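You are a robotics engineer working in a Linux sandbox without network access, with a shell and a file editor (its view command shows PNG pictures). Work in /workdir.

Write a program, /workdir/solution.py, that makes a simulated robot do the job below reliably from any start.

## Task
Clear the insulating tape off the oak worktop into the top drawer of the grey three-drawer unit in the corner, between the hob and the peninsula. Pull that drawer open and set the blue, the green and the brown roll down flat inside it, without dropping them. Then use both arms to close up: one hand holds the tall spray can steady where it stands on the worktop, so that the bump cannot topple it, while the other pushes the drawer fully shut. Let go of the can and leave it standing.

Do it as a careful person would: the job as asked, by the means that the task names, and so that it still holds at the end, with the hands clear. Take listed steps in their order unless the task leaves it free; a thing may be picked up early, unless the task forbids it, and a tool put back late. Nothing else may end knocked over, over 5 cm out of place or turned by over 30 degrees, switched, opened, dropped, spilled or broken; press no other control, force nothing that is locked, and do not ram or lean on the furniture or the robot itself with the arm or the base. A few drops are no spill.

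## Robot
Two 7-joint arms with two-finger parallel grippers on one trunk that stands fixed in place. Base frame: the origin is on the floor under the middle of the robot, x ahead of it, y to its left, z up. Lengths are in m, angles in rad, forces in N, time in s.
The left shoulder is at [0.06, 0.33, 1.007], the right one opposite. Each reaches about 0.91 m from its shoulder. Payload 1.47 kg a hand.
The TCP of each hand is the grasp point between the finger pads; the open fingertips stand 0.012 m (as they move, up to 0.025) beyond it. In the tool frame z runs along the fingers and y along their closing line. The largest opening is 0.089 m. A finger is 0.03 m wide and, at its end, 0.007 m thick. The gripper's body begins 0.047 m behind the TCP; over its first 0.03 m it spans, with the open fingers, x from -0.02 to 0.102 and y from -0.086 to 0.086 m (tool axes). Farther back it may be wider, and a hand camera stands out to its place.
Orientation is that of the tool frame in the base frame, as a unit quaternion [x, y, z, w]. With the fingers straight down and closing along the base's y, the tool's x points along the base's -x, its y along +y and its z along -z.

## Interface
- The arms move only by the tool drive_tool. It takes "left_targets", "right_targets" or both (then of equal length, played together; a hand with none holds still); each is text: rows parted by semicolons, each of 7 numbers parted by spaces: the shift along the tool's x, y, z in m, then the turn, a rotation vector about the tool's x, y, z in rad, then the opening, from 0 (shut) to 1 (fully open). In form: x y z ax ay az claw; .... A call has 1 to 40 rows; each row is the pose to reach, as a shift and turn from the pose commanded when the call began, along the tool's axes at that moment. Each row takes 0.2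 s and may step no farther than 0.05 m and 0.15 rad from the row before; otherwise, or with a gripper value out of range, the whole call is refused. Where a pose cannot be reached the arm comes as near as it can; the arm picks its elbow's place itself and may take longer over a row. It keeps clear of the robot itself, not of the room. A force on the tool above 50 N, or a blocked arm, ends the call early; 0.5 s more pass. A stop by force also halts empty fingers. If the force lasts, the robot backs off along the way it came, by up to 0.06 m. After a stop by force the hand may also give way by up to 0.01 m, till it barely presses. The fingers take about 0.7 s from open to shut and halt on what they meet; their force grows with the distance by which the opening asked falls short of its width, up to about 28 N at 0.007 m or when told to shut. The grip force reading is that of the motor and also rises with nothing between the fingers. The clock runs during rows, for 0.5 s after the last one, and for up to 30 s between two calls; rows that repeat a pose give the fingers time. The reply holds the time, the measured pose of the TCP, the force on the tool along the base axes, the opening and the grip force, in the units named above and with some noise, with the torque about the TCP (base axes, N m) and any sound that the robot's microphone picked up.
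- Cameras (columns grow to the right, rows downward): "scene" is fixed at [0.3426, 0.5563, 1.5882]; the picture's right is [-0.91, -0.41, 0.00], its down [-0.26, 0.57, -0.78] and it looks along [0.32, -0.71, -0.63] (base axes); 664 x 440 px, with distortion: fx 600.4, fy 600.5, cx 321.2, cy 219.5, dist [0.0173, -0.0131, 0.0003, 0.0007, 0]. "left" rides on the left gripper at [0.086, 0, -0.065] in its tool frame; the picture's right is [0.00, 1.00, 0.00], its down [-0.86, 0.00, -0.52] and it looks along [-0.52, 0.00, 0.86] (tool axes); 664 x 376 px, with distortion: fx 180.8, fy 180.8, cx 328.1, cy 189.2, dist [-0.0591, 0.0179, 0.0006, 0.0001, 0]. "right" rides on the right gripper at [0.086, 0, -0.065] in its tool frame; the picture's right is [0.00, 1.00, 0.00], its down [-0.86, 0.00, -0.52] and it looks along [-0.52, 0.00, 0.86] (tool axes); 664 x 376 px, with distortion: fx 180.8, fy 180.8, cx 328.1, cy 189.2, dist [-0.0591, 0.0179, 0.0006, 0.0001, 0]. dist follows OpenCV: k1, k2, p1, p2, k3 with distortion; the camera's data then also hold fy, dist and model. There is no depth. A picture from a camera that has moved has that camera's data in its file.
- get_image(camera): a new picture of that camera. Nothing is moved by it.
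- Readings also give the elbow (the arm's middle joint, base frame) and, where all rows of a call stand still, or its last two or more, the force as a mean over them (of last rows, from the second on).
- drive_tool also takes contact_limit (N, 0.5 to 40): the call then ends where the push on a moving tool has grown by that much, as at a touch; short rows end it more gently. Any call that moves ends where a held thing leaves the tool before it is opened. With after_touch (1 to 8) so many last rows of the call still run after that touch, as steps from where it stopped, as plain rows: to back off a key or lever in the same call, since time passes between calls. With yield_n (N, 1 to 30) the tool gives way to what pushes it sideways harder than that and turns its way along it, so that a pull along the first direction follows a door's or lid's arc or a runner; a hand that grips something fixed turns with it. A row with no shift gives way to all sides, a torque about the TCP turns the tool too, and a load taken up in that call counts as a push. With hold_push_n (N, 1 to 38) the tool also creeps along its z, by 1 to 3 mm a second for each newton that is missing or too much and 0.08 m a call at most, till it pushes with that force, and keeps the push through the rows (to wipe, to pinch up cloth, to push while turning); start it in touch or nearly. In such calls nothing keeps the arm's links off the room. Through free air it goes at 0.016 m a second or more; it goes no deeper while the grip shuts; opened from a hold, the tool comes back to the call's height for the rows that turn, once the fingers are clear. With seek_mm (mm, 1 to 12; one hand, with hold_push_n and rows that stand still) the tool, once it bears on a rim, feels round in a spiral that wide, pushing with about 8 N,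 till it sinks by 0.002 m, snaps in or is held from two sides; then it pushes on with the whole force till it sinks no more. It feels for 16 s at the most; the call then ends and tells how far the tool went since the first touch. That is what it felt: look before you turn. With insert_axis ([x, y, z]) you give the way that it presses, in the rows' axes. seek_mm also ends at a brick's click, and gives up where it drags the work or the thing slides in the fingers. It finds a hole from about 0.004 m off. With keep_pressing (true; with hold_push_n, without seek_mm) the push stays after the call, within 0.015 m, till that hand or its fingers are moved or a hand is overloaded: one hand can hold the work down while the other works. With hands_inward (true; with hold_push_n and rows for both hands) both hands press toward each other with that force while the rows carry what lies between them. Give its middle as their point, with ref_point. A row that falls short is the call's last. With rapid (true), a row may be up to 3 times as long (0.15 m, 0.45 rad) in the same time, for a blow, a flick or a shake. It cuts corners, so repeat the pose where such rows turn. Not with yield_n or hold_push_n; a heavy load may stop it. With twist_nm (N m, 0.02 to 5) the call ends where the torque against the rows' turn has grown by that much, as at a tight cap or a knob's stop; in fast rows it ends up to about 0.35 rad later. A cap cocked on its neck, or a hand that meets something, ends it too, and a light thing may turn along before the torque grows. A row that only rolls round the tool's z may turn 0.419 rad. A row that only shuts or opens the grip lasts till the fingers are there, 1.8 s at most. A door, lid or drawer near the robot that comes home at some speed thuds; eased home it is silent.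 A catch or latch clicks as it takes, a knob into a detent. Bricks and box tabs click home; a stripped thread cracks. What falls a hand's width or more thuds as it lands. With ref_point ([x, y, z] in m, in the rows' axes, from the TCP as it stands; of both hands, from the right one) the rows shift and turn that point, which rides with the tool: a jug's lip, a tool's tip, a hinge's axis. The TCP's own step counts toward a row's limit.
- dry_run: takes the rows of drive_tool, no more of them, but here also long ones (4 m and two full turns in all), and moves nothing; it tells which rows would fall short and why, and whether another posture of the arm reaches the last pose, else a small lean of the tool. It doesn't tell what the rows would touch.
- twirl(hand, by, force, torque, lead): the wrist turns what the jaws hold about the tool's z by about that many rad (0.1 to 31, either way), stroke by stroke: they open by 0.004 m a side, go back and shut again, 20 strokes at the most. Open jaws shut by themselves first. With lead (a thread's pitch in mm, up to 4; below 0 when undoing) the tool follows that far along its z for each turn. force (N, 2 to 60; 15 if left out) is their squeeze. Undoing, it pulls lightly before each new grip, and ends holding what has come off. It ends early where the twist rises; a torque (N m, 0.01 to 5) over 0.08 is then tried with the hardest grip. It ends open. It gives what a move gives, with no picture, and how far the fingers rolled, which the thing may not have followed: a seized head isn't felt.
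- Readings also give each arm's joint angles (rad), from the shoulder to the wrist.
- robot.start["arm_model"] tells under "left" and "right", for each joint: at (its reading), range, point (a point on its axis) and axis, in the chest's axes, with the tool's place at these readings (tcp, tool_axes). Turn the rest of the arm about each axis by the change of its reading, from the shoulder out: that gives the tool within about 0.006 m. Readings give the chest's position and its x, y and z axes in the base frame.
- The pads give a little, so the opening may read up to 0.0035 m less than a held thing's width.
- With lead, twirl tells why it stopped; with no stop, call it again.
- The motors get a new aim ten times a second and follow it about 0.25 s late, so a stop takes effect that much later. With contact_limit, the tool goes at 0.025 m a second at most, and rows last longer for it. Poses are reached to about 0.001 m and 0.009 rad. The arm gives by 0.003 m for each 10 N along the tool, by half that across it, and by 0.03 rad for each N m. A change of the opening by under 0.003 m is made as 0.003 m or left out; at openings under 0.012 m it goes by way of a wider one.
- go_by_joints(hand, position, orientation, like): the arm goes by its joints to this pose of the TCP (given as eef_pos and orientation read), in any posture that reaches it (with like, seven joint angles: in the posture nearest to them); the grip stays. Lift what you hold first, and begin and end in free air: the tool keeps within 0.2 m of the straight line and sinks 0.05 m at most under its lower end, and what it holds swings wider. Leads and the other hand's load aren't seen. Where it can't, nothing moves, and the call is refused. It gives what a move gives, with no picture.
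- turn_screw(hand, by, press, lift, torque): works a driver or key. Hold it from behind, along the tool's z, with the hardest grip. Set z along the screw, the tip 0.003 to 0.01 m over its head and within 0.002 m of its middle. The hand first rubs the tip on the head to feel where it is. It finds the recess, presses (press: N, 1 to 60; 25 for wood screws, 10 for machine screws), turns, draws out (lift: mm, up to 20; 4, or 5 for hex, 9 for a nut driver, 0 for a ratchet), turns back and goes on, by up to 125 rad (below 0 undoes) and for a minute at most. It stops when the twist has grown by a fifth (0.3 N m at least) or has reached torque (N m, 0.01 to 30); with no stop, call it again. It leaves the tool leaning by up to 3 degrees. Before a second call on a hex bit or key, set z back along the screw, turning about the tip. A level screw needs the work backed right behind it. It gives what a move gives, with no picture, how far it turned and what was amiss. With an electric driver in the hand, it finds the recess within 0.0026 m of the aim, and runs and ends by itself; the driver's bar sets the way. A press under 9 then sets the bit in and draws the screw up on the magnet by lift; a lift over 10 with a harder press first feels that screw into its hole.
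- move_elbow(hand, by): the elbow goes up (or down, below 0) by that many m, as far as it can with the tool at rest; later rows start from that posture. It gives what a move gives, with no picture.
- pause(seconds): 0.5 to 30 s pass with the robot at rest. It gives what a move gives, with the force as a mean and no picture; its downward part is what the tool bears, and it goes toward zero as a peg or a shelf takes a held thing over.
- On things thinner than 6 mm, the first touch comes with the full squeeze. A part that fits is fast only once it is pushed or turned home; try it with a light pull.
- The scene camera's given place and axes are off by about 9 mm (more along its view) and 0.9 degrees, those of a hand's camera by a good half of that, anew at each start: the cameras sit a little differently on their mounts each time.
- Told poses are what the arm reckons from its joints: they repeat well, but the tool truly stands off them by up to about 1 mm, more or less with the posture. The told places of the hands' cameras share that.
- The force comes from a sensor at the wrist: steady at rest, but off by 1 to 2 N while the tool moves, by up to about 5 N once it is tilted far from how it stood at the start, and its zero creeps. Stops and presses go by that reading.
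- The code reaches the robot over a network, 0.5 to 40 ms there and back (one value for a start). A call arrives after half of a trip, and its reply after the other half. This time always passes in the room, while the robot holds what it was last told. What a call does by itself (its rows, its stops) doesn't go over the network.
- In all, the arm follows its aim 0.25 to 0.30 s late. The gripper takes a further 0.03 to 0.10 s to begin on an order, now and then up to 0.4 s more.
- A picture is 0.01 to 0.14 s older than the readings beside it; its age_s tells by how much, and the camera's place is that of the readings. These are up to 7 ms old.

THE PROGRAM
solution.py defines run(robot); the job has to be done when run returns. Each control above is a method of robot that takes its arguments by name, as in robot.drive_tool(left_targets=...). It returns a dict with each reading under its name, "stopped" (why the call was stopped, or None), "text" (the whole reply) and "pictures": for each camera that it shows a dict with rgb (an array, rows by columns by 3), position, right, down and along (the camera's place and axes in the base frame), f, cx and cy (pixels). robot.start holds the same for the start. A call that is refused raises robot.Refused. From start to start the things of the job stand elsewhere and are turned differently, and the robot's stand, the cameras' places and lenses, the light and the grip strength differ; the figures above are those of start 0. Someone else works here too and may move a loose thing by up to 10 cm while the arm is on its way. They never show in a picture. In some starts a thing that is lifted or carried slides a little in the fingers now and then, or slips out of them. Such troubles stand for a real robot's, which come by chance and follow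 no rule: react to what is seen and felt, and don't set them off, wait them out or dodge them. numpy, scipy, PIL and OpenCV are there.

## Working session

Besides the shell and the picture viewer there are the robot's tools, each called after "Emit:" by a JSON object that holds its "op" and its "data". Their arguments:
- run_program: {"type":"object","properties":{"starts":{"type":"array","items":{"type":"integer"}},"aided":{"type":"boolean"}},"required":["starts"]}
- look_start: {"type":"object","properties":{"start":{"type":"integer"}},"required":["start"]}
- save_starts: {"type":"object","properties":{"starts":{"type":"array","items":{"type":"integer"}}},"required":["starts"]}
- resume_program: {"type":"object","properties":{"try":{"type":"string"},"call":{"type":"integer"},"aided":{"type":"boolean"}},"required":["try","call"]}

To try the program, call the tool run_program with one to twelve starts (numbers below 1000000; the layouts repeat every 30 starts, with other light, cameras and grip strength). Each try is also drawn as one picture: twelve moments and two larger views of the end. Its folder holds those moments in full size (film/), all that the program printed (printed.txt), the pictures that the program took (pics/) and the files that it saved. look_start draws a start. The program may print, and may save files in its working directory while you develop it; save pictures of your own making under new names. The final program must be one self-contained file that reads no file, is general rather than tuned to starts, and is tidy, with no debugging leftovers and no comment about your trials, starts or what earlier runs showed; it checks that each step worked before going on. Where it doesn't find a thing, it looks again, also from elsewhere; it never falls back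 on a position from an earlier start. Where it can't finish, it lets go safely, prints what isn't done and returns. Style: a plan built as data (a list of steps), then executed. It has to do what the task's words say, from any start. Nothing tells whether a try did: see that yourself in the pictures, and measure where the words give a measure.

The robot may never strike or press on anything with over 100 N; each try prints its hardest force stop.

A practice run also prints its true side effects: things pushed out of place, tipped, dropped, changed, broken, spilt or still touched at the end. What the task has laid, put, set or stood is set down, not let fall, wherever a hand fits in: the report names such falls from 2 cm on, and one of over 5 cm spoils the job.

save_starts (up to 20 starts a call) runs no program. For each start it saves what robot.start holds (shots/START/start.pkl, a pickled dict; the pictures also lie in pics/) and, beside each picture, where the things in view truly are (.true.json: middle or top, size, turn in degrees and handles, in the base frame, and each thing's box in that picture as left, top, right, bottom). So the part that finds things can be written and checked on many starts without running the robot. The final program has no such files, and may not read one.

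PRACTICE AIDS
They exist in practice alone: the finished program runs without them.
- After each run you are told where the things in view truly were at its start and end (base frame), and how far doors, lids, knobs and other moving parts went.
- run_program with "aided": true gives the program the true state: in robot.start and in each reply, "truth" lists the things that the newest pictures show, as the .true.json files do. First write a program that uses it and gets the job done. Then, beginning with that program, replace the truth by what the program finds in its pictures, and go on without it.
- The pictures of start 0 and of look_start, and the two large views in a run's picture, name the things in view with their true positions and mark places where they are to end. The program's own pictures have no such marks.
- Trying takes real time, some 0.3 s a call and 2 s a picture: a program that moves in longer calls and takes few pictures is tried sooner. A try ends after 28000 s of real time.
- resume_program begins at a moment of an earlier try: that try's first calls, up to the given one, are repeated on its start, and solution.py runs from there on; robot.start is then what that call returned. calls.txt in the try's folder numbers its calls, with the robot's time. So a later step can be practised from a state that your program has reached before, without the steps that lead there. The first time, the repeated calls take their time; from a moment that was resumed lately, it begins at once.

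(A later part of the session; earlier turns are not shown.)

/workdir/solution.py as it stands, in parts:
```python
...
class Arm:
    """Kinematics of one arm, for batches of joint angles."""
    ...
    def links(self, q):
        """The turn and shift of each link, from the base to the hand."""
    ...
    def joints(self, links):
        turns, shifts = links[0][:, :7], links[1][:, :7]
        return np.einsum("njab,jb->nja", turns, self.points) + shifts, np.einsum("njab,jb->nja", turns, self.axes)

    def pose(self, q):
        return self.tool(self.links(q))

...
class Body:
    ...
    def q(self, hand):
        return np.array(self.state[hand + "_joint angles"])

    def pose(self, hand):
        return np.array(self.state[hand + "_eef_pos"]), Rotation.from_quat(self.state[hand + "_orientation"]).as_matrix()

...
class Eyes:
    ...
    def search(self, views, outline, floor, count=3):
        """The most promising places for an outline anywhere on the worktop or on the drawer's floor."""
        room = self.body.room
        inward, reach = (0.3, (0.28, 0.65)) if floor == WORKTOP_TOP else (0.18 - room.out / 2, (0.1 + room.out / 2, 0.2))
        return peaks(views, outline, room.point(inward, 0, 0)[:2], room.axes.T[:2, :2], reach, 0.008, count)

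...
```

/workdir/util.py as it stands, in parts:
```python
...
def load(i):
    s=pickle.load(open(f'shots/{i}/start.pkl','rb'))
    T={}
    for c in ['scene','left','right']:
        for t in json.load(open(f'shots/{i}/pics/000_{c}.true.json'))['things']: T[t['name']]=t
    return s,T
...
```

```bash
cd /workdir && sed -n 632,665p runs/015_start81/trace.txt | cut -c1-420; ls runs/015_start81/film; grep -n "22[0-9]\.[0-9]" runs/015_start81/calls.txt | cut -c1-200
```

```text
[  594] r t224.4 loc[-0.29, 0.159, 0.874] e[30.6, 45.7, 72.1] F[1.3, 1.4, -1.5] w0.0004 q[0.35, -0.08, 1.36, 2.84, -1.26, 1.36, -1.87] stopped in row 8 (right hand): the force on the tool passed its limit at 52 N (the readings are from after the stop); the commanded pose is now the me 
[  594] TEXT time: 224.4
left_eef_pos: [0.7755, 0.1068, 1.0387]
left_orientation: [0.676, -0.282, 0.629, 0.261]
left_contact_force: [3.9, -2.1, 0.4]
left_wrist_torque: [-0.09, -0.07, -0.27]
left_opening: 0.0657
left_grip_force: 28.1
left_joint angles: [0.04, 0.508, 0.168, 1.653, 2.138, 0.723, -2.423]
left_elbow: [0.2471, 0.3139, 1.2379]
right_eef_pos: [0.256, -0.0986, 0.8741]
right_orientation: [-0.519, 0.584, -0.452, 0.43]
right_contact_force: [1.3, 1.4, -1.5]
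right_wrist_torque: [-0.08, -0.04, -0.16]
right_opening: 0.0004
right_grip_force: 0.6
right_joint angles: [0.351, -0.075, 1.361, 2.843, -1.264, 1.361, -1.866]
right_elbow: [0.032, -0.285, 1.3]
right joints allow a turn about the tool's z of: [5.411, -1.047]
chest position: [0.0012, 0.0003, 1.0069]
chest axes: [[1.0, 0.0004, -0.0013], [-0.0004, 1.0, -0.0003], [0.0013, 0.0003, 1.0]]
stops so far: 1, the hardest at 52 N
stopped in row 8 (right ha
[  594] route pad 0.06 ends [ 0.027 -0.002] nodes 2
[  606] r t227.9 loc[-0.088, 0.113, 0.977] e[-2.3, 1.4, 1.9] F[0.4, 0.6, 0.3] w0.0 q[0.13, -0.42, 0.6, 2.76, -2.0, 0.74, -2.07]  
[  606] hop right like [1.276, -0.832, 0.286, 2.922, -1.205, 1.348, -2.643] bow 0.046 sag 0.000 self 0.046
[  613] r t230.0 loc[-0.26, 0.134, 1.046] e[-0.6, 0.5, 0.5] F[0.2, 0.2, 0.0] w0.0 q[1.26, -0.84, 0.3, 2.92, -1.2, 1.33, -2.65]  
[  621] r t232.5 loc[-0.321, 0.107, 0.823] e[-0.1, -0.5, -0.3] F[0.4, 0.5, 0.3] w0.0 q[1.21, 0.22, 0.63, 2.89, -1.23, 1.5, -1.59]  
[  626] r t233.9 loc[-0.295, 0.106, 0.823] e[0.4, -0.8, -0.6] F[0.5, 0.2, 0.2] w0.0 q[1.15, 0.2, 0.57, 2.91, -1.34, 1.47, -1.61]  
[  650] r t239.1 loc[-0.03, 0.107, 0.823] e[-2.3, 0.1, -0.3] F[-3.2, 1.9, -0.1] w0.0 q[0.64, 0.34, 0.04, 2.59, -2.34, 1.2, -1.74]  
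[  660] r t241.3 loc[0.003, 0.106, 0.824] e[-12.0, -0.9, 0.4] F[-0.3, 0.2, 0.3] w0.0 q[0.6, 0.38, 0.0, 2.5, -2.39, 1.16, -1.76] stopped in row 2 (right hand): the force on the tool changed by as much as was asked; the commanded pose now lies on the row's line, as far along as t ['heard: click']
[  660] pushed 12 True -1.0898435790929376e-05
[  664] r t242.5 loc[-0.057, 0.106, 0.824] e[0.5, 0.0, 0.5] F[0.4, 0.7, 0.5] w0.0 q[0.67, 0.3, 0.07, 2.66, -2.28, 1.24, -1.73]  
[  666]       edge left 0 q 0.65 s 0.29 [ -1.7 -39. ]
00_0s.png
01_20s.png
02_46s.png
03_64s.png
04_75s.png
05_98s.png
06_115s.png
07_147s.png
08_161s.png
09_198s.png
10_241s.png
11_261s.png
164:164 220.4 s go_by_joints
165:165 222.3 s go_by_joints
166:166 224.4 s drive_tool
167:167 227.9 s drive_tool
```

View /workdir/runs/015_start81/film.png

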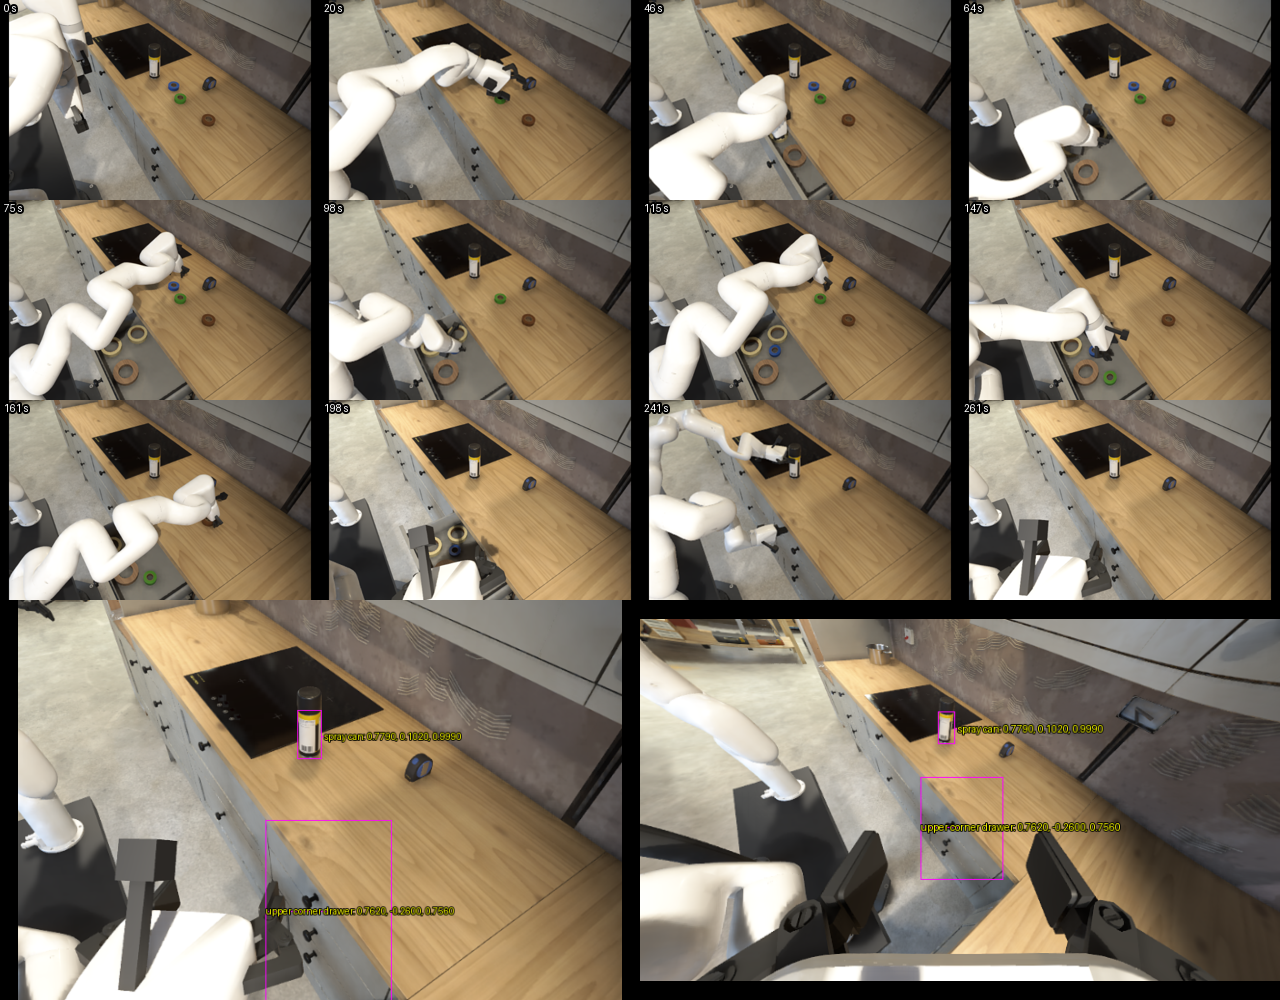

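```bash
cd /workdir && cat > t_hop.py <<'E'
import re,glob,pickle,numpy as np,sys
import solution as S
rows=[]
for d in sorted(glob.glob('runs/01[3-9]_*')):
    try: st=pickle.load(open(d+'/start.pkl','rb'))
    except Exception: continue
    arms={h:S.Arm(st,h) for h in S.HANDS}
    L=open(d+'/trace.txt').read().split('\n')
    for i,l in enumerate(L):
        m=re.search(r'hop (left|right) like (\[.*?\])',l)
        if not m: continue
        h,g=m[1],np.array(eval(m[2])); a=arms[h]
        J=a.joints(a.links(g[None]))[0][0]
        for l2 in L[i+1:i+3]:
            if 'refused' in l2: rows.append((9,h,g,J,a.pose(g[None]),d)); break
            m2=re.search(r' q(\[.*?\])',l2)
            if m2: rows.append((np.abs(np.array(eval(m2[1]))-g).max(),h,g,J,a.pose(g[None]),d)); break
print(len(rows), np.percentile([r[0] for r in rows],[50,75,90,95]))
pickle.dump(rows,open('v/hops.pkl','wb'))
def show(r):
    p,R=r[4]; cam=p[0]+R[0]@S.HAND_CAMERA
    print(f'{r[0]:.2f}',r[1][0],r[2].round(2),'elbow',r[3][3].round(2),'wrist',r[3][6].round(2),'tcp',p[0].round(2),'z',R[0][:,2].round(1))
for r in sorted(rows,key=lambda r:-r[0])[:24]: show(r)
print('highest wrists')
for r in sorted(rows,key=lambda r:-r[3][6][2])[:30]: show(r)
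E
python t_hop.py
```

```text
729 [0.028  0.054  0.0992 0.1466]
9.00 l [ 0.04 -0.5  -0.92  1.75  0.99  1.94 -1.37] elbow [-0.05  0.38  1.28] wrist [0.25 0.6  1.38] tcp [0.33 0.48 1.34] z [ 0.5 -0.8 -0.2]
9.00 r [ 0.61 -0.19 -1.67  1.48  1.25  2.43 -1.86] elbow [ 0.04 -0.41  1.29] wrist [ 0.28 -0.63  1.38] tcp [ 0.32 -0.49  1.35] z [ 0.2  1.  -0.1]
9.00 r [ 0.25  0.01 -1.43  1.56  1.44  2.54 -1.84] elbow [ 0.08 -0.38  1.3 ] wrist [ 0.31 -0.62  1.36] tcp [ 0.34 -0.47  1.35] z [ 0.2  1.  -0.1]
9.00 r [-0.2  -0.5  -0.82  1.85  1.1   2.1  -1.2 ] elbow [-0.05 -0.35  1.28] wrist [ 0.22 -0.59  1.36] tcp [ 0.29 -0.45  1.34] z [ 0.4  0.9 -0.1]
0.96 r [ 0.74 -0.25 -1.72  1.42  1.17  2.41 -1.84] elbow [ 0.04 -0.42  1.29] wrist [ 0.29 -0.64  1.38] tcp [ 0.31 -0.49  1.35] z [ 0.2  1.  -0.2]
0.75 l [ 0.17 -1.06 -0.68  1.91  0.52  1.7  -1.29] elbow [-0.17  0.4   1.19] wrist [0.15 0.55 1.4 ] tcp [0.23 0.44 1.34] z [ 0.6 -0.7 -0.4]
0.70 l [ 0.09 -0.67 -0.91  1.82  0.69  1.83 -1.63] elbow [-0.09  0.39  1.26] wrist [0.22 0.61 1.35] tcp [0.3 0.5 1.3] z [ 0.5 -0.8 -0.4]
0.53 r [ 0.46 -1.05 -0.92  1.93  0.53  1.79 -1.25] elbow [-0.14 -0.47  1.18] wrist [ 0.22 -0.59  1.33] tcp [ 0.26 -0.45  1.29] z [ 0.3  0.9 -0.3]
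0.53 l [-0.22 -0.55 -0.76  1.82  0.94  2.   -1.34] elbow [-0.07  0.34  1.28] wrist [0.21 0.59 1.38] tcp [0.29 0.47 1.33] z [ 0.5 -0.8 -0.3]
0.52 r [ 0.45 -1.04 -0.92  1.91  0.51  1.8  -1.25] elbow [-0.14 -0.47  1.18] wrist [ 0.21 -0.59  1.34] tcp [ 0.26 -0.45  1.29] z [ 0.3  0.9 -0.3]
0.50 r [ 0.42 -1.06 -0.89  1.94  0.5   1.76 -1.23] elbow [-0.14 -0.46  1.18] wrist [ 0.21 -0.59  1.34] tcp [ 0.26 -0.45  1.29] z [ 0.3  0.9 -0.3]
0.48 l [ 0.01 -0.55 -0.88  1.8   0.98  1.86 -1.35] elbow [-0.06  0.37  1.27] wrist [0.25 0.6  1.37] tcp [0.33 0.48 1.34] z [ 0.5 -0.8 -0.2]
0.45 r [ 0.28 -1.11 -0.75  1.98  0.3   1.54 -0.82] elbow [-0.17 -0.43  1.17] wrist [ 0.18 -0.58  1.36] tcp [ 0.27 -0.49  1.29] z [ 0.6  0.6 -0.4]
0.38 l [ 0.3  -1.08 -0.79  1.96  0.37  1.64 -1.2 ] elbow [-0.16  0.44  1.18] wrist [0.19 0.58 1.35] tcp [0.27 0.47 1.29] z [ 0.5 -0.7 -0.4]
0.32 r [ 0.48 -0.88 -1.07  1.8   0.58  1.9  -1.13] elbow [-0.1  -0.47  1.21] wrist [ 0.24 -0.62  1.32] tcp [ 0.28 -0.48  1.28] z [ 0.3  0.9 -0.3]
0.32 r [-0.32 -0.02 -0.86  1.8   1.17  2.45 -2.19] elbow [ 0.07 -0.38  1.3 ] wrist [ 0.3  -0.62  1.27] tcp [ 0.33 -0.48  1.25] z [ 0.2  1.  -0.1]
0.31 r [ 0.79 -0.83 -1.14  1.59  0.57  1.88 -1.68] elbow [-0.05 -0.51  1.22] wrist [ 0.3  -0.62  1.36] tcp [ 0.33 -0.48  1.32] z [ 0.2  0.9 -0.3]
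0.30 r [ 0.83 -0.81 -1.18  1.56  0.59  1.93 -1.7 ] elbow [-0.04 -0.51  1.22] wrist [ 0.31 -0.62  1.36] tcp [ 0.33 -0.47  1.32] z [ 0.2  0.9 -0.3]
0.30 r [ 0.83 -0.83 -1.17  1.58  0.6   1.91 -1.69] elbow [-0.04 -0.51  1.22] wrist [ 0.31 -0.61  1.36] tcp [ 0.33 -0.47  1.32] z [ 0.2  1.  -0.3]
0.28 r [ 0.72 -0.04 -0.54  1.65 -0.53  1.5  -0.4 ] elbow [ 0.1  -0.33  1.3 ] wrist [ 0.53 -0.3   1.28] tcp [ 0.55 -0.37  1.15] z [ 0.1 -0.5 -0.9]
0.28 r [ 0.8  -0.91 -0.83  1.52  0.13  1.59 -0.86] elbow [-0.06 -0.51  1.22] wrist [ 0.28 -0.59  1.44] tcp [ 0.36 -0.49  1.37] z [ 0.5  0.7 -0.5]
0.27 r [-0.31  0.03  0.48  2.63 -2.78  0.4  -0.24] elbow [ 0.12 -0.32  1.3 ] wrist [ 0.37 -0.26  0.91] tcp [ 0.48 -0.26  0.81] z [ 0.8  0.  -0.7]
0.27 r [ 0.51 -0.   -0.62  1.56  0.66  1.94 -2.04] elbow [ 0.11 -0.34  1.3 ] wrist [ 0.49 -0.3   1.29] tcp [ 0.45 -0.21  1.18] z [-0.3  0.6 -0.7]
0.26 r [ 0.68 -0.01 -0.15  2.47 -2.24  0.12 -0.27] elbow [ 0.1  -0.31  1.3 ] wrist [ 0.35 -0.1   0.98] tcp [ 0.44 -0.07  0.87] z [ 0.6  0.3 -0.7]
highest wrists
0.11 l [ 0.63 -0.25 -0.63  0.82 -0.25  2.27  2.2 ] elbow [0.05 0.37 1.3 ] wrist [0.28 0.44 1.55] tcp [0.32 0.44 1.4 ] z [ 0.2  0.  -1. ]
0.00 l [-0.34 -0.16 -0.11  0.92  0.09  2.12  1.73] elbow [0.06 0.34 1.3 ] wrist [0.32 0.45 1.53] tcp [0.36 0.46 1.39] z [ 0.3  0.  -1. ]
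0.04 l [ 0.16 -0.23 -0.33  1.02 -0.13  2.07  2.36] elbow [0.04 0.35 1.3 ] wrist [0.33 0.43 1.52] tcp [0.36 0.44 1.38] z [ 0.3  0.1 -1. ]
0.02 l [-0.79 -0.51  0.17  1.39  0.15  1.82  1.59] elbow [-0.    0.25  1.29] wrist [0.28 0.42 1.51] tcp [0.34 0.45 1.37] z [ 0.4  0.2 -0.9]
0.04 l [-1.31 -0.66  0.23  1.44  0.59  1.97  1.08] elbow [0.04 0.19 1.27] wrist [0.25 0.4  1.51] tcp [0.32 0.41 1.37] z [ 0.5  0.1 -0.9]
0.02 l [-0.24 -0.54 -0.11  1.45  0.06  1.76  1.54] elbow [-0.04  0.31  1.28] wrist [0.27 0.43 1.5 ] tcp [0.34 0.43 1.37] z [ 0.5  0.  -0.9]
0.01 l [-0.24 -0.54 -0.11  1.45  0.06  1.76  1.54] elbow [-0.05  0.31  1.28] wrist [0.27 0.43 1.5 ] tcp [0.34 0.43 1.37] z [ 0.5  0.  -0.9]
0.08 l [ 0.78 -0.8  -0.37  1.43 -0.5   1.94  1.38] elbow [-0.05  0.47  1.25] wrist [0.23 0.45 1.5 ] tcp [0.3  0.45 1.37] z [ 0.5 -0.  -0.9]
0.08 l [ 0.78 -0.85 -0.37  1.48 -0.47  1.87  1.38] elbow [-0.06  0.48  1.24] wrist [0.23 0.46 1.5 ] tcp [0.31 0.45 1.37] z [ 0.5 -0.1 -0.8]
0.07 l [-0.38 -0.42 -0.57  1.28  0.44  2.01 -2.24] elbow [-0.03  0.33  1.29] wrist [0.17 0.57 1.5 ] tcp [0.26 0.53 1.38] z [ 0.6 -0.2 -0.8]
0.02 l [-0.03 -0.55 -0.25  1.43  0.05  1.88  2.37] elbow [-0.05  0.34  1.28] wrist [0.26 0.44 1.5 ] tcp [0.32 0.43 1.36] z [ 0.4 -0.1 -0.9]
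0.04 l [ 0.03 -0.58 -0.23  1.49 -0.22  1.77  1.44] elbow [-0.06  0.35  1.28] wrist [0.27 0.45 1.49] tcp [0.33 0.48 1.35] z [ 0.4  0.2 -0.9]
0.01 r [ 0.65 -0.92 -0.74  1.51  0.3   1.51 -1.  ] elbow [-0.09 -0.49  1.21] wrist [ 0.22 -0.58  1.49] tcp [ 0.32 -0.48  1.44] z [ 0.7  0.7 -0.3]
0.01 l [-0.64 -0.55  0.15  1.49  0.06  1.87  2.1 ] elbow [-0.02  0.26  1.28] wrist [0.28 0.41 1.48] tcp [0.32 0.43 1.34] z [ 0.3  0.2 -0.9]
0.09 l [-1.47 -0.6  -0.21  1.64  1.    2.19 -1.57] elbow [0.04 0.21 1.28] wrist [0.1  0.51 1.47] tcp [0.21 0.48 1.38] z [ 0.8 -0.2 -0.6]
0.04 l [ 0.11 -0.19 -1.1   1.12  0.62  2.15 -2.33] elbow [0.03 0.38 1.3 ] wrist [0.25 0.62 1.47] tcp [0.31 0.55 1.35] z [ 0.4 -0.4 -0.8]
0.10 l [-1.47 -0.6  -0.21  1.65  1.    2.19 -1.57] elbow [0.04 0.21 1.28] wrist [0.1  0.51 1.47] tcp [0.21 0.48 1.38] z [ 0.8 -0.2 -0.6]
0.10 l [-1.47 -0.6  -0.21  1.64  1.    2.19 -1.58] elbow [0.04 0.21 1.28] wrist [0.1  0.51 1.47] tcp [0.21 0.48 1.38] z [ 0.8 -0.2 -0.6]
0.02 l [ 0.06 -0.37 -0.92  1.25  0.55  2.09 -2.15] elbow [-0.01  0.38  1.29] wrist [0.21 0.6  1.47] tcp [0.29 0.53 1.36] z [ 0.5 -0.5 -0.7]
0.03 l [-0.78 -0.29 -0.42  1.46  0.83  2.02 -2.02] elbow [0.02 0.32 1.3 ] wrist [0.22 0.61 1.44] tcp [0.31 0.54 1.35] z [ 0.6 -0.4 -0.6]
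0.28 r [ 0.8  -0.91 -0.83  1.52  0.13  1.59 -0.86] elbow [-0.06 -0.51  1.22] wrist [ 0.28 -0.59  1.44] tcp [ 0.36 -0.49  1.37] z [ 0.5  0.7 -0.5]
0.01 l [-0.39 -0.78 -0.29  1.79  0.27  1.7   0.08] elbow [-0.1   0.28  1.25] wrist [0.19 0.49 1.44] tcp [0.27 0.47 1.32] z [ 0.6 -0.1 -0.8]
0.09 r [-0.2  -0.04  0.18  1.24  0.29  1.52 -0.82] elbow [ 0.1  -0.33  1.3 ] wrist [ 0.5  -0.31  1.44] tcp [ 0.56 -0.27  1.31] z [ 0.4  0.3 -0.9]
0.08 l [-1.23 -0.36 -0.14  1.57  0.93  1.98 -1.67] elbow [0.03 0.28 1.3 ] wrist [0.2  0.6  1.44] tcp [0.3  0.55 1.35] z [ 0.7 -0.3 -0.6]
0.06 l [-0.41 -0.62 -0.52  1.68  0.45  1.71 -1.58] elbow [-0.07  0.3   1.27] wrist [0.18 0.58 1.44] tcp [0.27 0.54 1.33] z [ 0.7 -0.2 -0.7]
0.01 l [-0.47 -0.29 -0.56  1.42  0.64  2.05 -2.4 ] elbow [0.01 0.34 1.3 ] wrist [0.24 0.6  1.43] tcp [0.31 0.53 1.32] z [ 0.5 -0.5 -0.7]
0.05 l [ 0.27 -0.2  -0.64  1.54  1.2   1.56 -1.16] elbow [0.05 0.36 1.3 ] wrist [0.46 0.43 1.43] tcp [0.52 0.3  1.39] z [ 0.4 -0.9 -0.2]
0.02 l [-0.71 -0.44  0.25  1.59  0.05  1.66  1.14] elbow [0.01 0.27 1.29] wrist [0.36 0.43 1.43] tcp [0.4  0.46 1.29] z [ 0.3  0.2 -0.9]
0.01 l [-0.81 -0.33  0.29  1.53  0.1   1.54  0.78] elbow [0.04 0.29 1.3 ] wrist [0.39 0.47 1.43] tcp [0.44 0.5  1.29] z [ 0.3  0.2 -0.9]
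0.04 r [-0.12 -0.55 -0.81  1.58  0.69  1.96 -1.47] elbow [-0.07 -0.35  1.28] wrist [ 0.18 -0.6   1.43] tcp [ 0.27 -0.51  1.35] z [ 0.6  0.6 -0.5]
```

```bash
cd /workdir && python - <<'E'
import re,glob,numpy as np
T=[];H=[]
for d in sorted(glob.glob('runs/0*_*')):
    try: L=open(d+'/trace.txt').read()
    except Exception: continue
    for m in re.finditer(r'touched \[(.*?)\]',L): T.append((d,np.array(m[1].split(),float)*1000))
    for m in re.finditer(r'held (\w+) (\S+) (\S+) q (\S+) s (\S+) across (\S+)',L): H.append((d,m[1],*map(float,m.groups()[1:])))
    if 'slipped' in L or 'blocked' in L or 'thud' in L: print(d,[k for k in ('slipped','blocked','thud') if k in L])
print(len(T)); 
for d,t in sorted(T,key=lambda e:-abs(e[1][2]))[:6]: print(d,t.round(1))
print(len(H))
for h in sorted(H,key=lambda h:-h[-1])[:6]: print(h)
for h in sorted(H,key=lambda h:h[4])[:4]: print(h)
E
grep -h "^.*\] rest " runs/01[3-5]*/trace.txt | awk '{print}' | python -c "
import sys,re,numpy as np
v=[np.array(re.search(r'rest \[(.*?)\]',l)[1].split(),float) for l in sys.stdin]
print(np.sort([np.hypot(*x[:2])*1000 for x in v]).round(1))"
```

```text
104
runs/014_start66 [ 0.  -0.  -0.9]
runs/010_start35 [ 0.8  0.3 -0.9]
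runs/010_start53 [ 0.3 -0.3  0.8]
runs/010_start35 [ 1.6 -0.4 -0.8]
runs/014_start68 [0.6 0.9 0.7]
runs/010_start46 [ 0.3  0.7 -0.7]
140
('runs/013_start63', 'blue', 5.2, -7.5, 0.98, 0.82, 1.5)
('runs/014_start73', 'brown', 1.1, -5.2, 0.82, 0.85, 1.5)
('runs/015_start76', 'brown', 1.9, -0.8, 0.82, 0.81, 1.5)
('runs/013_start60', 'green', 0.0, -3.7, 0.94, 0.81, 1.4)
('runs/013_start60', 'brown', 2.6, -2.3, 0.91, 0.84, 1.4)
('runs/014_start75', 'green', 4.9, -5.6, 0.97, 0.88, 1.4)
('runs/013_start61', 'green', 4.5, -6.8, 0.62, 0.9, 1.2)
('runs/013_start61', 'brown', 3.4, -3.8, 0.78, 0.83, 0.6)
('runs/014_start73', 'brown', 1.9, -4.9, 0.78, 0.85, 0.6)
('runs/014_start75', 'blue', 4.5, -5.2, 0.78, 0.85, 1.2)
[ 0.   0.1  0.1  0.1  0.1  0.1  0.1  0.1  0.2  0.2  0.2  0.2  0.2  0.2
  0.2  0.2  0.2  0.2  0.2  0.3  0.3  0.3  0.3  0.3  0.3  0.3  0.3  0.3
  0.3  0.3  0.3  0.4  0.4  0.4  0.4  0.4  0.4  0.4  0.4  0.4  0.4  0.4
  0.4  0.5  0.5  0.5  0.5  0.5  0.5  0.5  0.5  0.5  0.6  0.6  0.6  0.6
  0.6  0.6  0.7  0.7  0.7  0.8  0.8  0.8  0.8  0.9  1.   1.   1.   1.9
 54.6 67.6 85.8 87.1 88. ]
```

```bash
cd /workdir && cat fake.py && cat ff.sh && cat p3_truth.py
```

```text
"""Offline stand-in: kinematics + crude contacts. usage: fake.py mode seed layouts..."""
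import sys,time,os,traceback
os.environ['OMP_NUM_THREADS']=os.environ['OPENBLAS_NUM_THREADS']='1'
from util import load,frame
LOG=[]
def LOGF(s): LOG.append(s)
def DBG(*a): pass
def DBGPIC(*a): pass
for f in ('p1_model.py','p2_motion.py','p3_truth.py','p4_job.py'): exec(compile(open(f).read(),f,'exec'))
class Fake:
    class Refused(Exception): pass
    def __init__(s,i,mode,seed):
        s.start,T=load(i);s.rng=np.random.default_rng(1000*seed+i);s.mode=mode
        O,n,l=frame(T);s.room=Room(O,np.arctan2(n[1],n[0]));s.arms={h:Arm(s.start,h) for h in HANDS}
        s.q={h:np.array(s.start[h+'_joint angles']) for h in HANDS};s.w={h:FULL_OPENING for h in HANDS}
        s.cmd={h:tuple(a[0] for a in s.arms[h].pose(s.q[h][None])) for h in HANDS}
        s.things={n:np.array(T[n+' insulating tape']['centre']) for n in ROLLS};s.things['can']=np.array(T['spray can']['centre'])
        s.tm=s.room.point(0.46,0.1,0.943);s.hold={h:None for h in HANDS};s.calls=0;s.notes=[]
        s.victim=s.rng.choice(list(ROLLS)+['can']) if 'm' in mode else None
        s.slip=s.rng.uniform(0.02,1.3) if 's' in mode else 9e9
        s.start=dict(s.start,truth=s.truth());s.worst=(1,'')
    def truth(s):
        r=s.room
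        t=[dict(name='upper corner drawer',axis=-r.inward,handles=[r.point(-r.out,0,KNOB_HEIGHT)]),dict(name='tape measure',centre=s.tm)]
        t+=[dict(name='spray can' if n=='can' else n+' insulating tape',centre=c.copy()) for n,c in s.things.items()]
        return t+[dict(name='roll of x',centre=r.point(a-r.out,b,0.74),size=[d]) for a,b,d in((0.137,-0.006,0.12),(0.134,0.156,0.108),(0.286,0.154,0.108))]
    def get_image(s,camera): return dict(truth=s.truth())
    def reply(s,stopped=None):
        s.calls+=1;r=dict(stopped=stopped)
        for h in HANDS:
            (p,),(R,)=s.arms[h].pose(s.q[h][None])
            r.update({h+'_eef_pos':p,h+'_orientation':Rotation.from_matrix(R).as_quat(),h+'_joint angles':s.q[h].copy(),h+'_opening':s.w[h]})
        return r
    def disturb(s,h,p):
        n=s.victim
        if n and length(s.things[n]-p)<0.09 and s.things[n][2]>0.9 and not s.hold[h]:
            s.victim=None;c,r,g=s.arms[h].balls(s.q[h][None],s.w[h])
            for _ in range(100):
                new=s.things[n]+s.rng.uniform(0.05,0.1)*level(np.array(s.rng.uniform(-np.pi,np.pi)));lo=s.room.local(new)
                top=1.109 if n=='can' else 0.93
                free=(np.hypot(np.maximum(0,length(c[0,:,:2]-new[:2])-0.033),np.maximum(0,c[0,:,2]-top))-r).min()>0.005
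                if free and lo[0]>0.045 and lo[1]<0.375 and all(length((new-o)[:2])>0.075 for k,o in list(s.things.items())+[(0,s.tm)] if k!=n) and min(length((new-s.arms[k].shoulder)[:2]) for k in HANDS)<0.91:
                    s.notes.append(f'moved {n} to {lo[:2].round(3)} reach {min(length((new-s.arms[k].shoulder)[:2]) for k in HANDS):.3f}');s.things[n]=new;break
    def audit(s,h):
        c,r,g=s.arms[h].balls(s.q[h][None],s.w[h]);c=c[0];can=s.things['can']
        r=r-np.r_[np.full(len(ARM_BALLS),ARM_MARGIN),np.where(g[len(ARM_BALLS):],FINGER_MARGIN,PALM_MARGIN)]
        d=np.hypot(np.maximum(0,length(c[:,:2]-can[:2])-0.033),np.maximum(0,np.maximum(c[:,2]-1.109,0.91-c[:,2])))-r
        if s.w[h]<0.07 and s.hold[h] and s.hold[h][0]=='can': d=d[~g]
        if d.min()<s.worst[0]: s.worst=(d.min(),[l for l in LOG if l.startswith('==')][-1][3:20]+f' {h} ball {d.argmin()} w {s.w[h]:.3f} '+sys._getframe(1).f_code.co_name)
    def go_by_joints(s,hand,position,like,orientation):
        for q in np.linspace(s.q[hand],like,12):
            s.q[hand]=q;s.disturb(hand,s.arms[hand].pose(q[None])[0][0]);s.audit(hand)
        q=(q+s.rng.normal(0,0.025,7))[None];R=Rotation.from_quat(orientation).as_matrix()
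        for _ in range(8): q,_=s.arms[hand].step(q,np.array(position),R,1e-5)
        s.q[hand]=q[0];s.cmd[hand]=(np.array(position),R)
        return s.reply()
    def move_drawer(s,out):
        for n,c in s.things.items():
            if c[2]<0.8 and not any(v and v[0]==n for v in s.hold.values()): s.things[n]=c-(out-s.room.out)*s.room.inward
        s.room.out=out
    def drive_tool(s,contact_limit=None,yield_n=None,**kw):
        (k,text),=kw.items();h=k.split('_')[0];rows=np.array([r.split() for r in text.split(';')],float);room=s.room
        d=np.diff(np.r_[np.zeros((1,6)),rows[:,:6]],axis=0)
        if len(rows)>40 or length(d[:,:3]).max()>0.05 or length(d[:,3:]).max()>0.15: raise s.Refused('rows')
        p0,R0=s.cmd[h];prev=np.zeros(6);arm=s.arms[h]
        for row in rows:
            for x in np.linspace(prev,row[:6],int(length((row[:6]-prev)[:3])/(0.001 if contact_limit else 0.006))+2)[1:]:
                p,R=p0+R0@x[:3],R0@Rotation.from_rotvec(x[3:]).as_matrix();q=s.q[h][None];was=s.cmd[h][0]
                for _ in range(3): q,miss=arm.step(q,p,R,1e-5)
                if miss[0]>0.003 or arm.slack(q)[0]<-0.13: s.notes.append('SHORT');return s.reply('short')
                s.q[h]=q[0];s.cmd[h]=(p,R);s.disturb(h,p);s.audit(h);lo=room.local(p);tipz=lo[2]+fingertip(s.w[h])*R[2,2]
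                if s.hold[h] and s.hold[h][0]=='knob': s.move_drawer(room.out-(p-was)@room.inward)
                elif s.hold[h] and s.hold[h][0] in ROLLS:
                    n=s.hold[h][0];c=s.things[n]=p+R@s.hold[h][1];floor=WORKTOP_TOP if room.local(c)[0]>0.006 and c[2]>0.88 else DRAWER_FLOOR
                    s.slip-=length(p-was)
                    if s.slip<0:
                        s.slip=9e9;s.hold[h]=None;s.w[h]=0.0;s.things[n]=np.r_[c[:2],floor+0.0095];s.notes.append(f'slip {n} {room.local(c).round(2)}');return s.reply('left')
                    if c[2]-0.0095<floor and p[2]<was[2] and contact_limit: return s.reply('touch')
                elif tipz<PANEL_TOP and abs(lo[1])<0.27:
                    if lo[0]<PANEL_FACE-room.out+0.011:
                        deep=lo[0]+tip_reach(s.w[h],R,room.inward)-(PANEL_FACE-room.out)
                        if deep>room.out: s.move_drawer(0.0);return s.reply('touch')
                        if deep>0: s.move_drawer(room.out-deep)
                    elif s.w[h]<0.01:
                        deep=PANEL_BACK-room.out-(lo[0]-tip_reach(0.0,R,-room.inward))
                        if deep>0: s.move_drawer(room.out+deep)
            prev=row[:6]
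        w=rows[-1,6]*FULL_OPENING;p,R=s.cmd[h]
        if w>s.w[h]+0.002:
            if s.hold[h] and s.hold[h][0] in ROLLS:
                c=s.things[s.hold[h][0]];floor=WORKTOP_TOP if c[2]>0.9 else DRAWER_FLOOR
                if c[2]-floor>0.02: s.notes.append('DROP')
                c[2]=floor+0.0095
            s.hold[h]=None
        if not s.hold[h]:
            if w<s.w[h]:
                for n,c,dia in [(n,c,0.066 if n=='can' else 0.062) for n,c in s.things.items()]+[('knob',room.point(-room.out,0,KNOB_HEIGHT),0.034)]:
                    if w<dia<s.w[h] and length((c-p)[:2])<0.03 and abs(c[2]-p[2])<(0.07 if n=='can' else 0.04): s.hold[h]=(n,(c-p)@R*(1,0,1));w=dia-0.0005
            s.w[h]=w
        return s.reply()
if __name__=='__main__':
    mode,seed=sys.argv[1],int(sys.argv[2]);real=print
    for i in map(int,sys.argv[3:]):
        LOG.clear();f=Fake(i,mode,seed);t=time.time();said=[];print=lambda *a:said.append(' '.join(map(str,a)))
        try: run(f)
        except Exception: said.append(traceback.format_exc()[-900:])
        print=real;open(f'v/fake_{i}.txt','w').write('\n'.join(LOG))
        ev=[l.split()[0] for l in LOG if l.split()[0] in('missed','not','blocked','slipped')];tch=sum(l.startswith('touched') for l in LOG)
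        print(i,' '.join(said).split('Not done')[0],f'{time.time()-t:.0f}s calls {f.calls} down {tch} in {sum(c[2]<0.8 for c in f.things.values())} out {f.room.out:.3f} can gap {f.worst[0]:.3f} {f.worst[1] if f.worst[0]<0.008 else ""}',*ev,*f.notes,flush=True)
#!/bin/bash
# ff.sh mode seed : all layouts on two processes
(python fake.py $1 $2 $(seq 0 2 29) > v/f1.txt 2>&1 & python fake.py $1 $2 $(seq 1 2 29) > v/f2.txt 2>&1; wait); cat v/f1.txt v/f2.txt | sed 's/ out 0.000//; s/can gap 0.0[01][0-9]  *//'
class Eyes:
    def __init__(self, robot, body):
        self.robot, self.body, self.seen = robot, body, set()
        self.truth = robot.start["truth"]; self.mapped = False
    def find_counter(self):
        d = [t for t in self.truth if t["name"] == "upper corner drawer" and "axis" in t][0]
        self.body.room = Room(d["handles"][0], np.arctan2(-d["axis"][1], -d["axis"][0])); self.look(); return True
    def map_worktop(self): pass
    def forget_drawer(self):
        room = self.body.room; self.mapped = False
        room.posts = {name: post for name, post in room.posts.items() if post.bottom == WORKTOP_TOP}
    def look(self, cameras=CAMERAS, tag=""):
        room = self.body.room; self.seen = set()
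        for camera in cameras:
            self.truth = self.robot.get_image(camera=camera)["truth"]
            DBGPIC(self.body, camera, tag, self.truth)
            for t in self.truth:
                name = t["name"].split()[0]
                if "insulating" in t["name"] and "centre" in t and not any(h is not None for h in self.body.held.values()):
                    floor = WORKTOP_TOP if t["centre"][2] > 0.9 else DRAWER_FLOOR
                    if floor == WORKTOP_TOP or self.mapped:
                        self.expect(name, np.array(t["centre"][:2]), floor); self.seen.add(name)
                if t["name"] == "spray can":
                    room.posts["can"] = Post(np.array(t["centre"][:2]), CAN_RADIUS, WORKTOP_TOP, WORKTOP_TOP + CAN_HEIGHT, 0.012); self.seen.add("can")
                if t["name"] == "tape measure":
                    room.posts["tape"] = Post(np.array(t["centre"][:2]), 0.04, WORKTOP_TOP, WORKTOP_TOP + 0.07, 0.01)
    def expect(self, name, xy, floor):
        self.body.room.posts[name] = Post(xy, ROLL_RADIUS, floor, floor + ROLL_HEIGHT, 0.003)
    def forget(self, name):
        self.body.room.posts.pop(name, None)
        if name not in ROLLS: self.mapped = False
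    def see_knob(self, hand):
        self.look((hand,), "knob"); return True
    def feel_counter(self, deeper):
        room = self.body.room; room.place(room.origin + deeper * room.inward, room.heading)
    def see_drawer(self):
        self.look(tag="out")
    def see_held(self, hand, name):
        self.look((hand,), "held"); return False
    def map_drawer(self, hand):
        self.look((hand,), "drawer"); self.mapped = True
        for k, t in enumerate(self.truth):
            if t["name"].startswith("roll of"):
                self.body.room.posts[k] = Post(np.array(t["centre"][:2]), t["size"][0] / 2, DRAWER_FLOOR, DRAWER_FLOOR + 0.027, 0.003)
        return True
```

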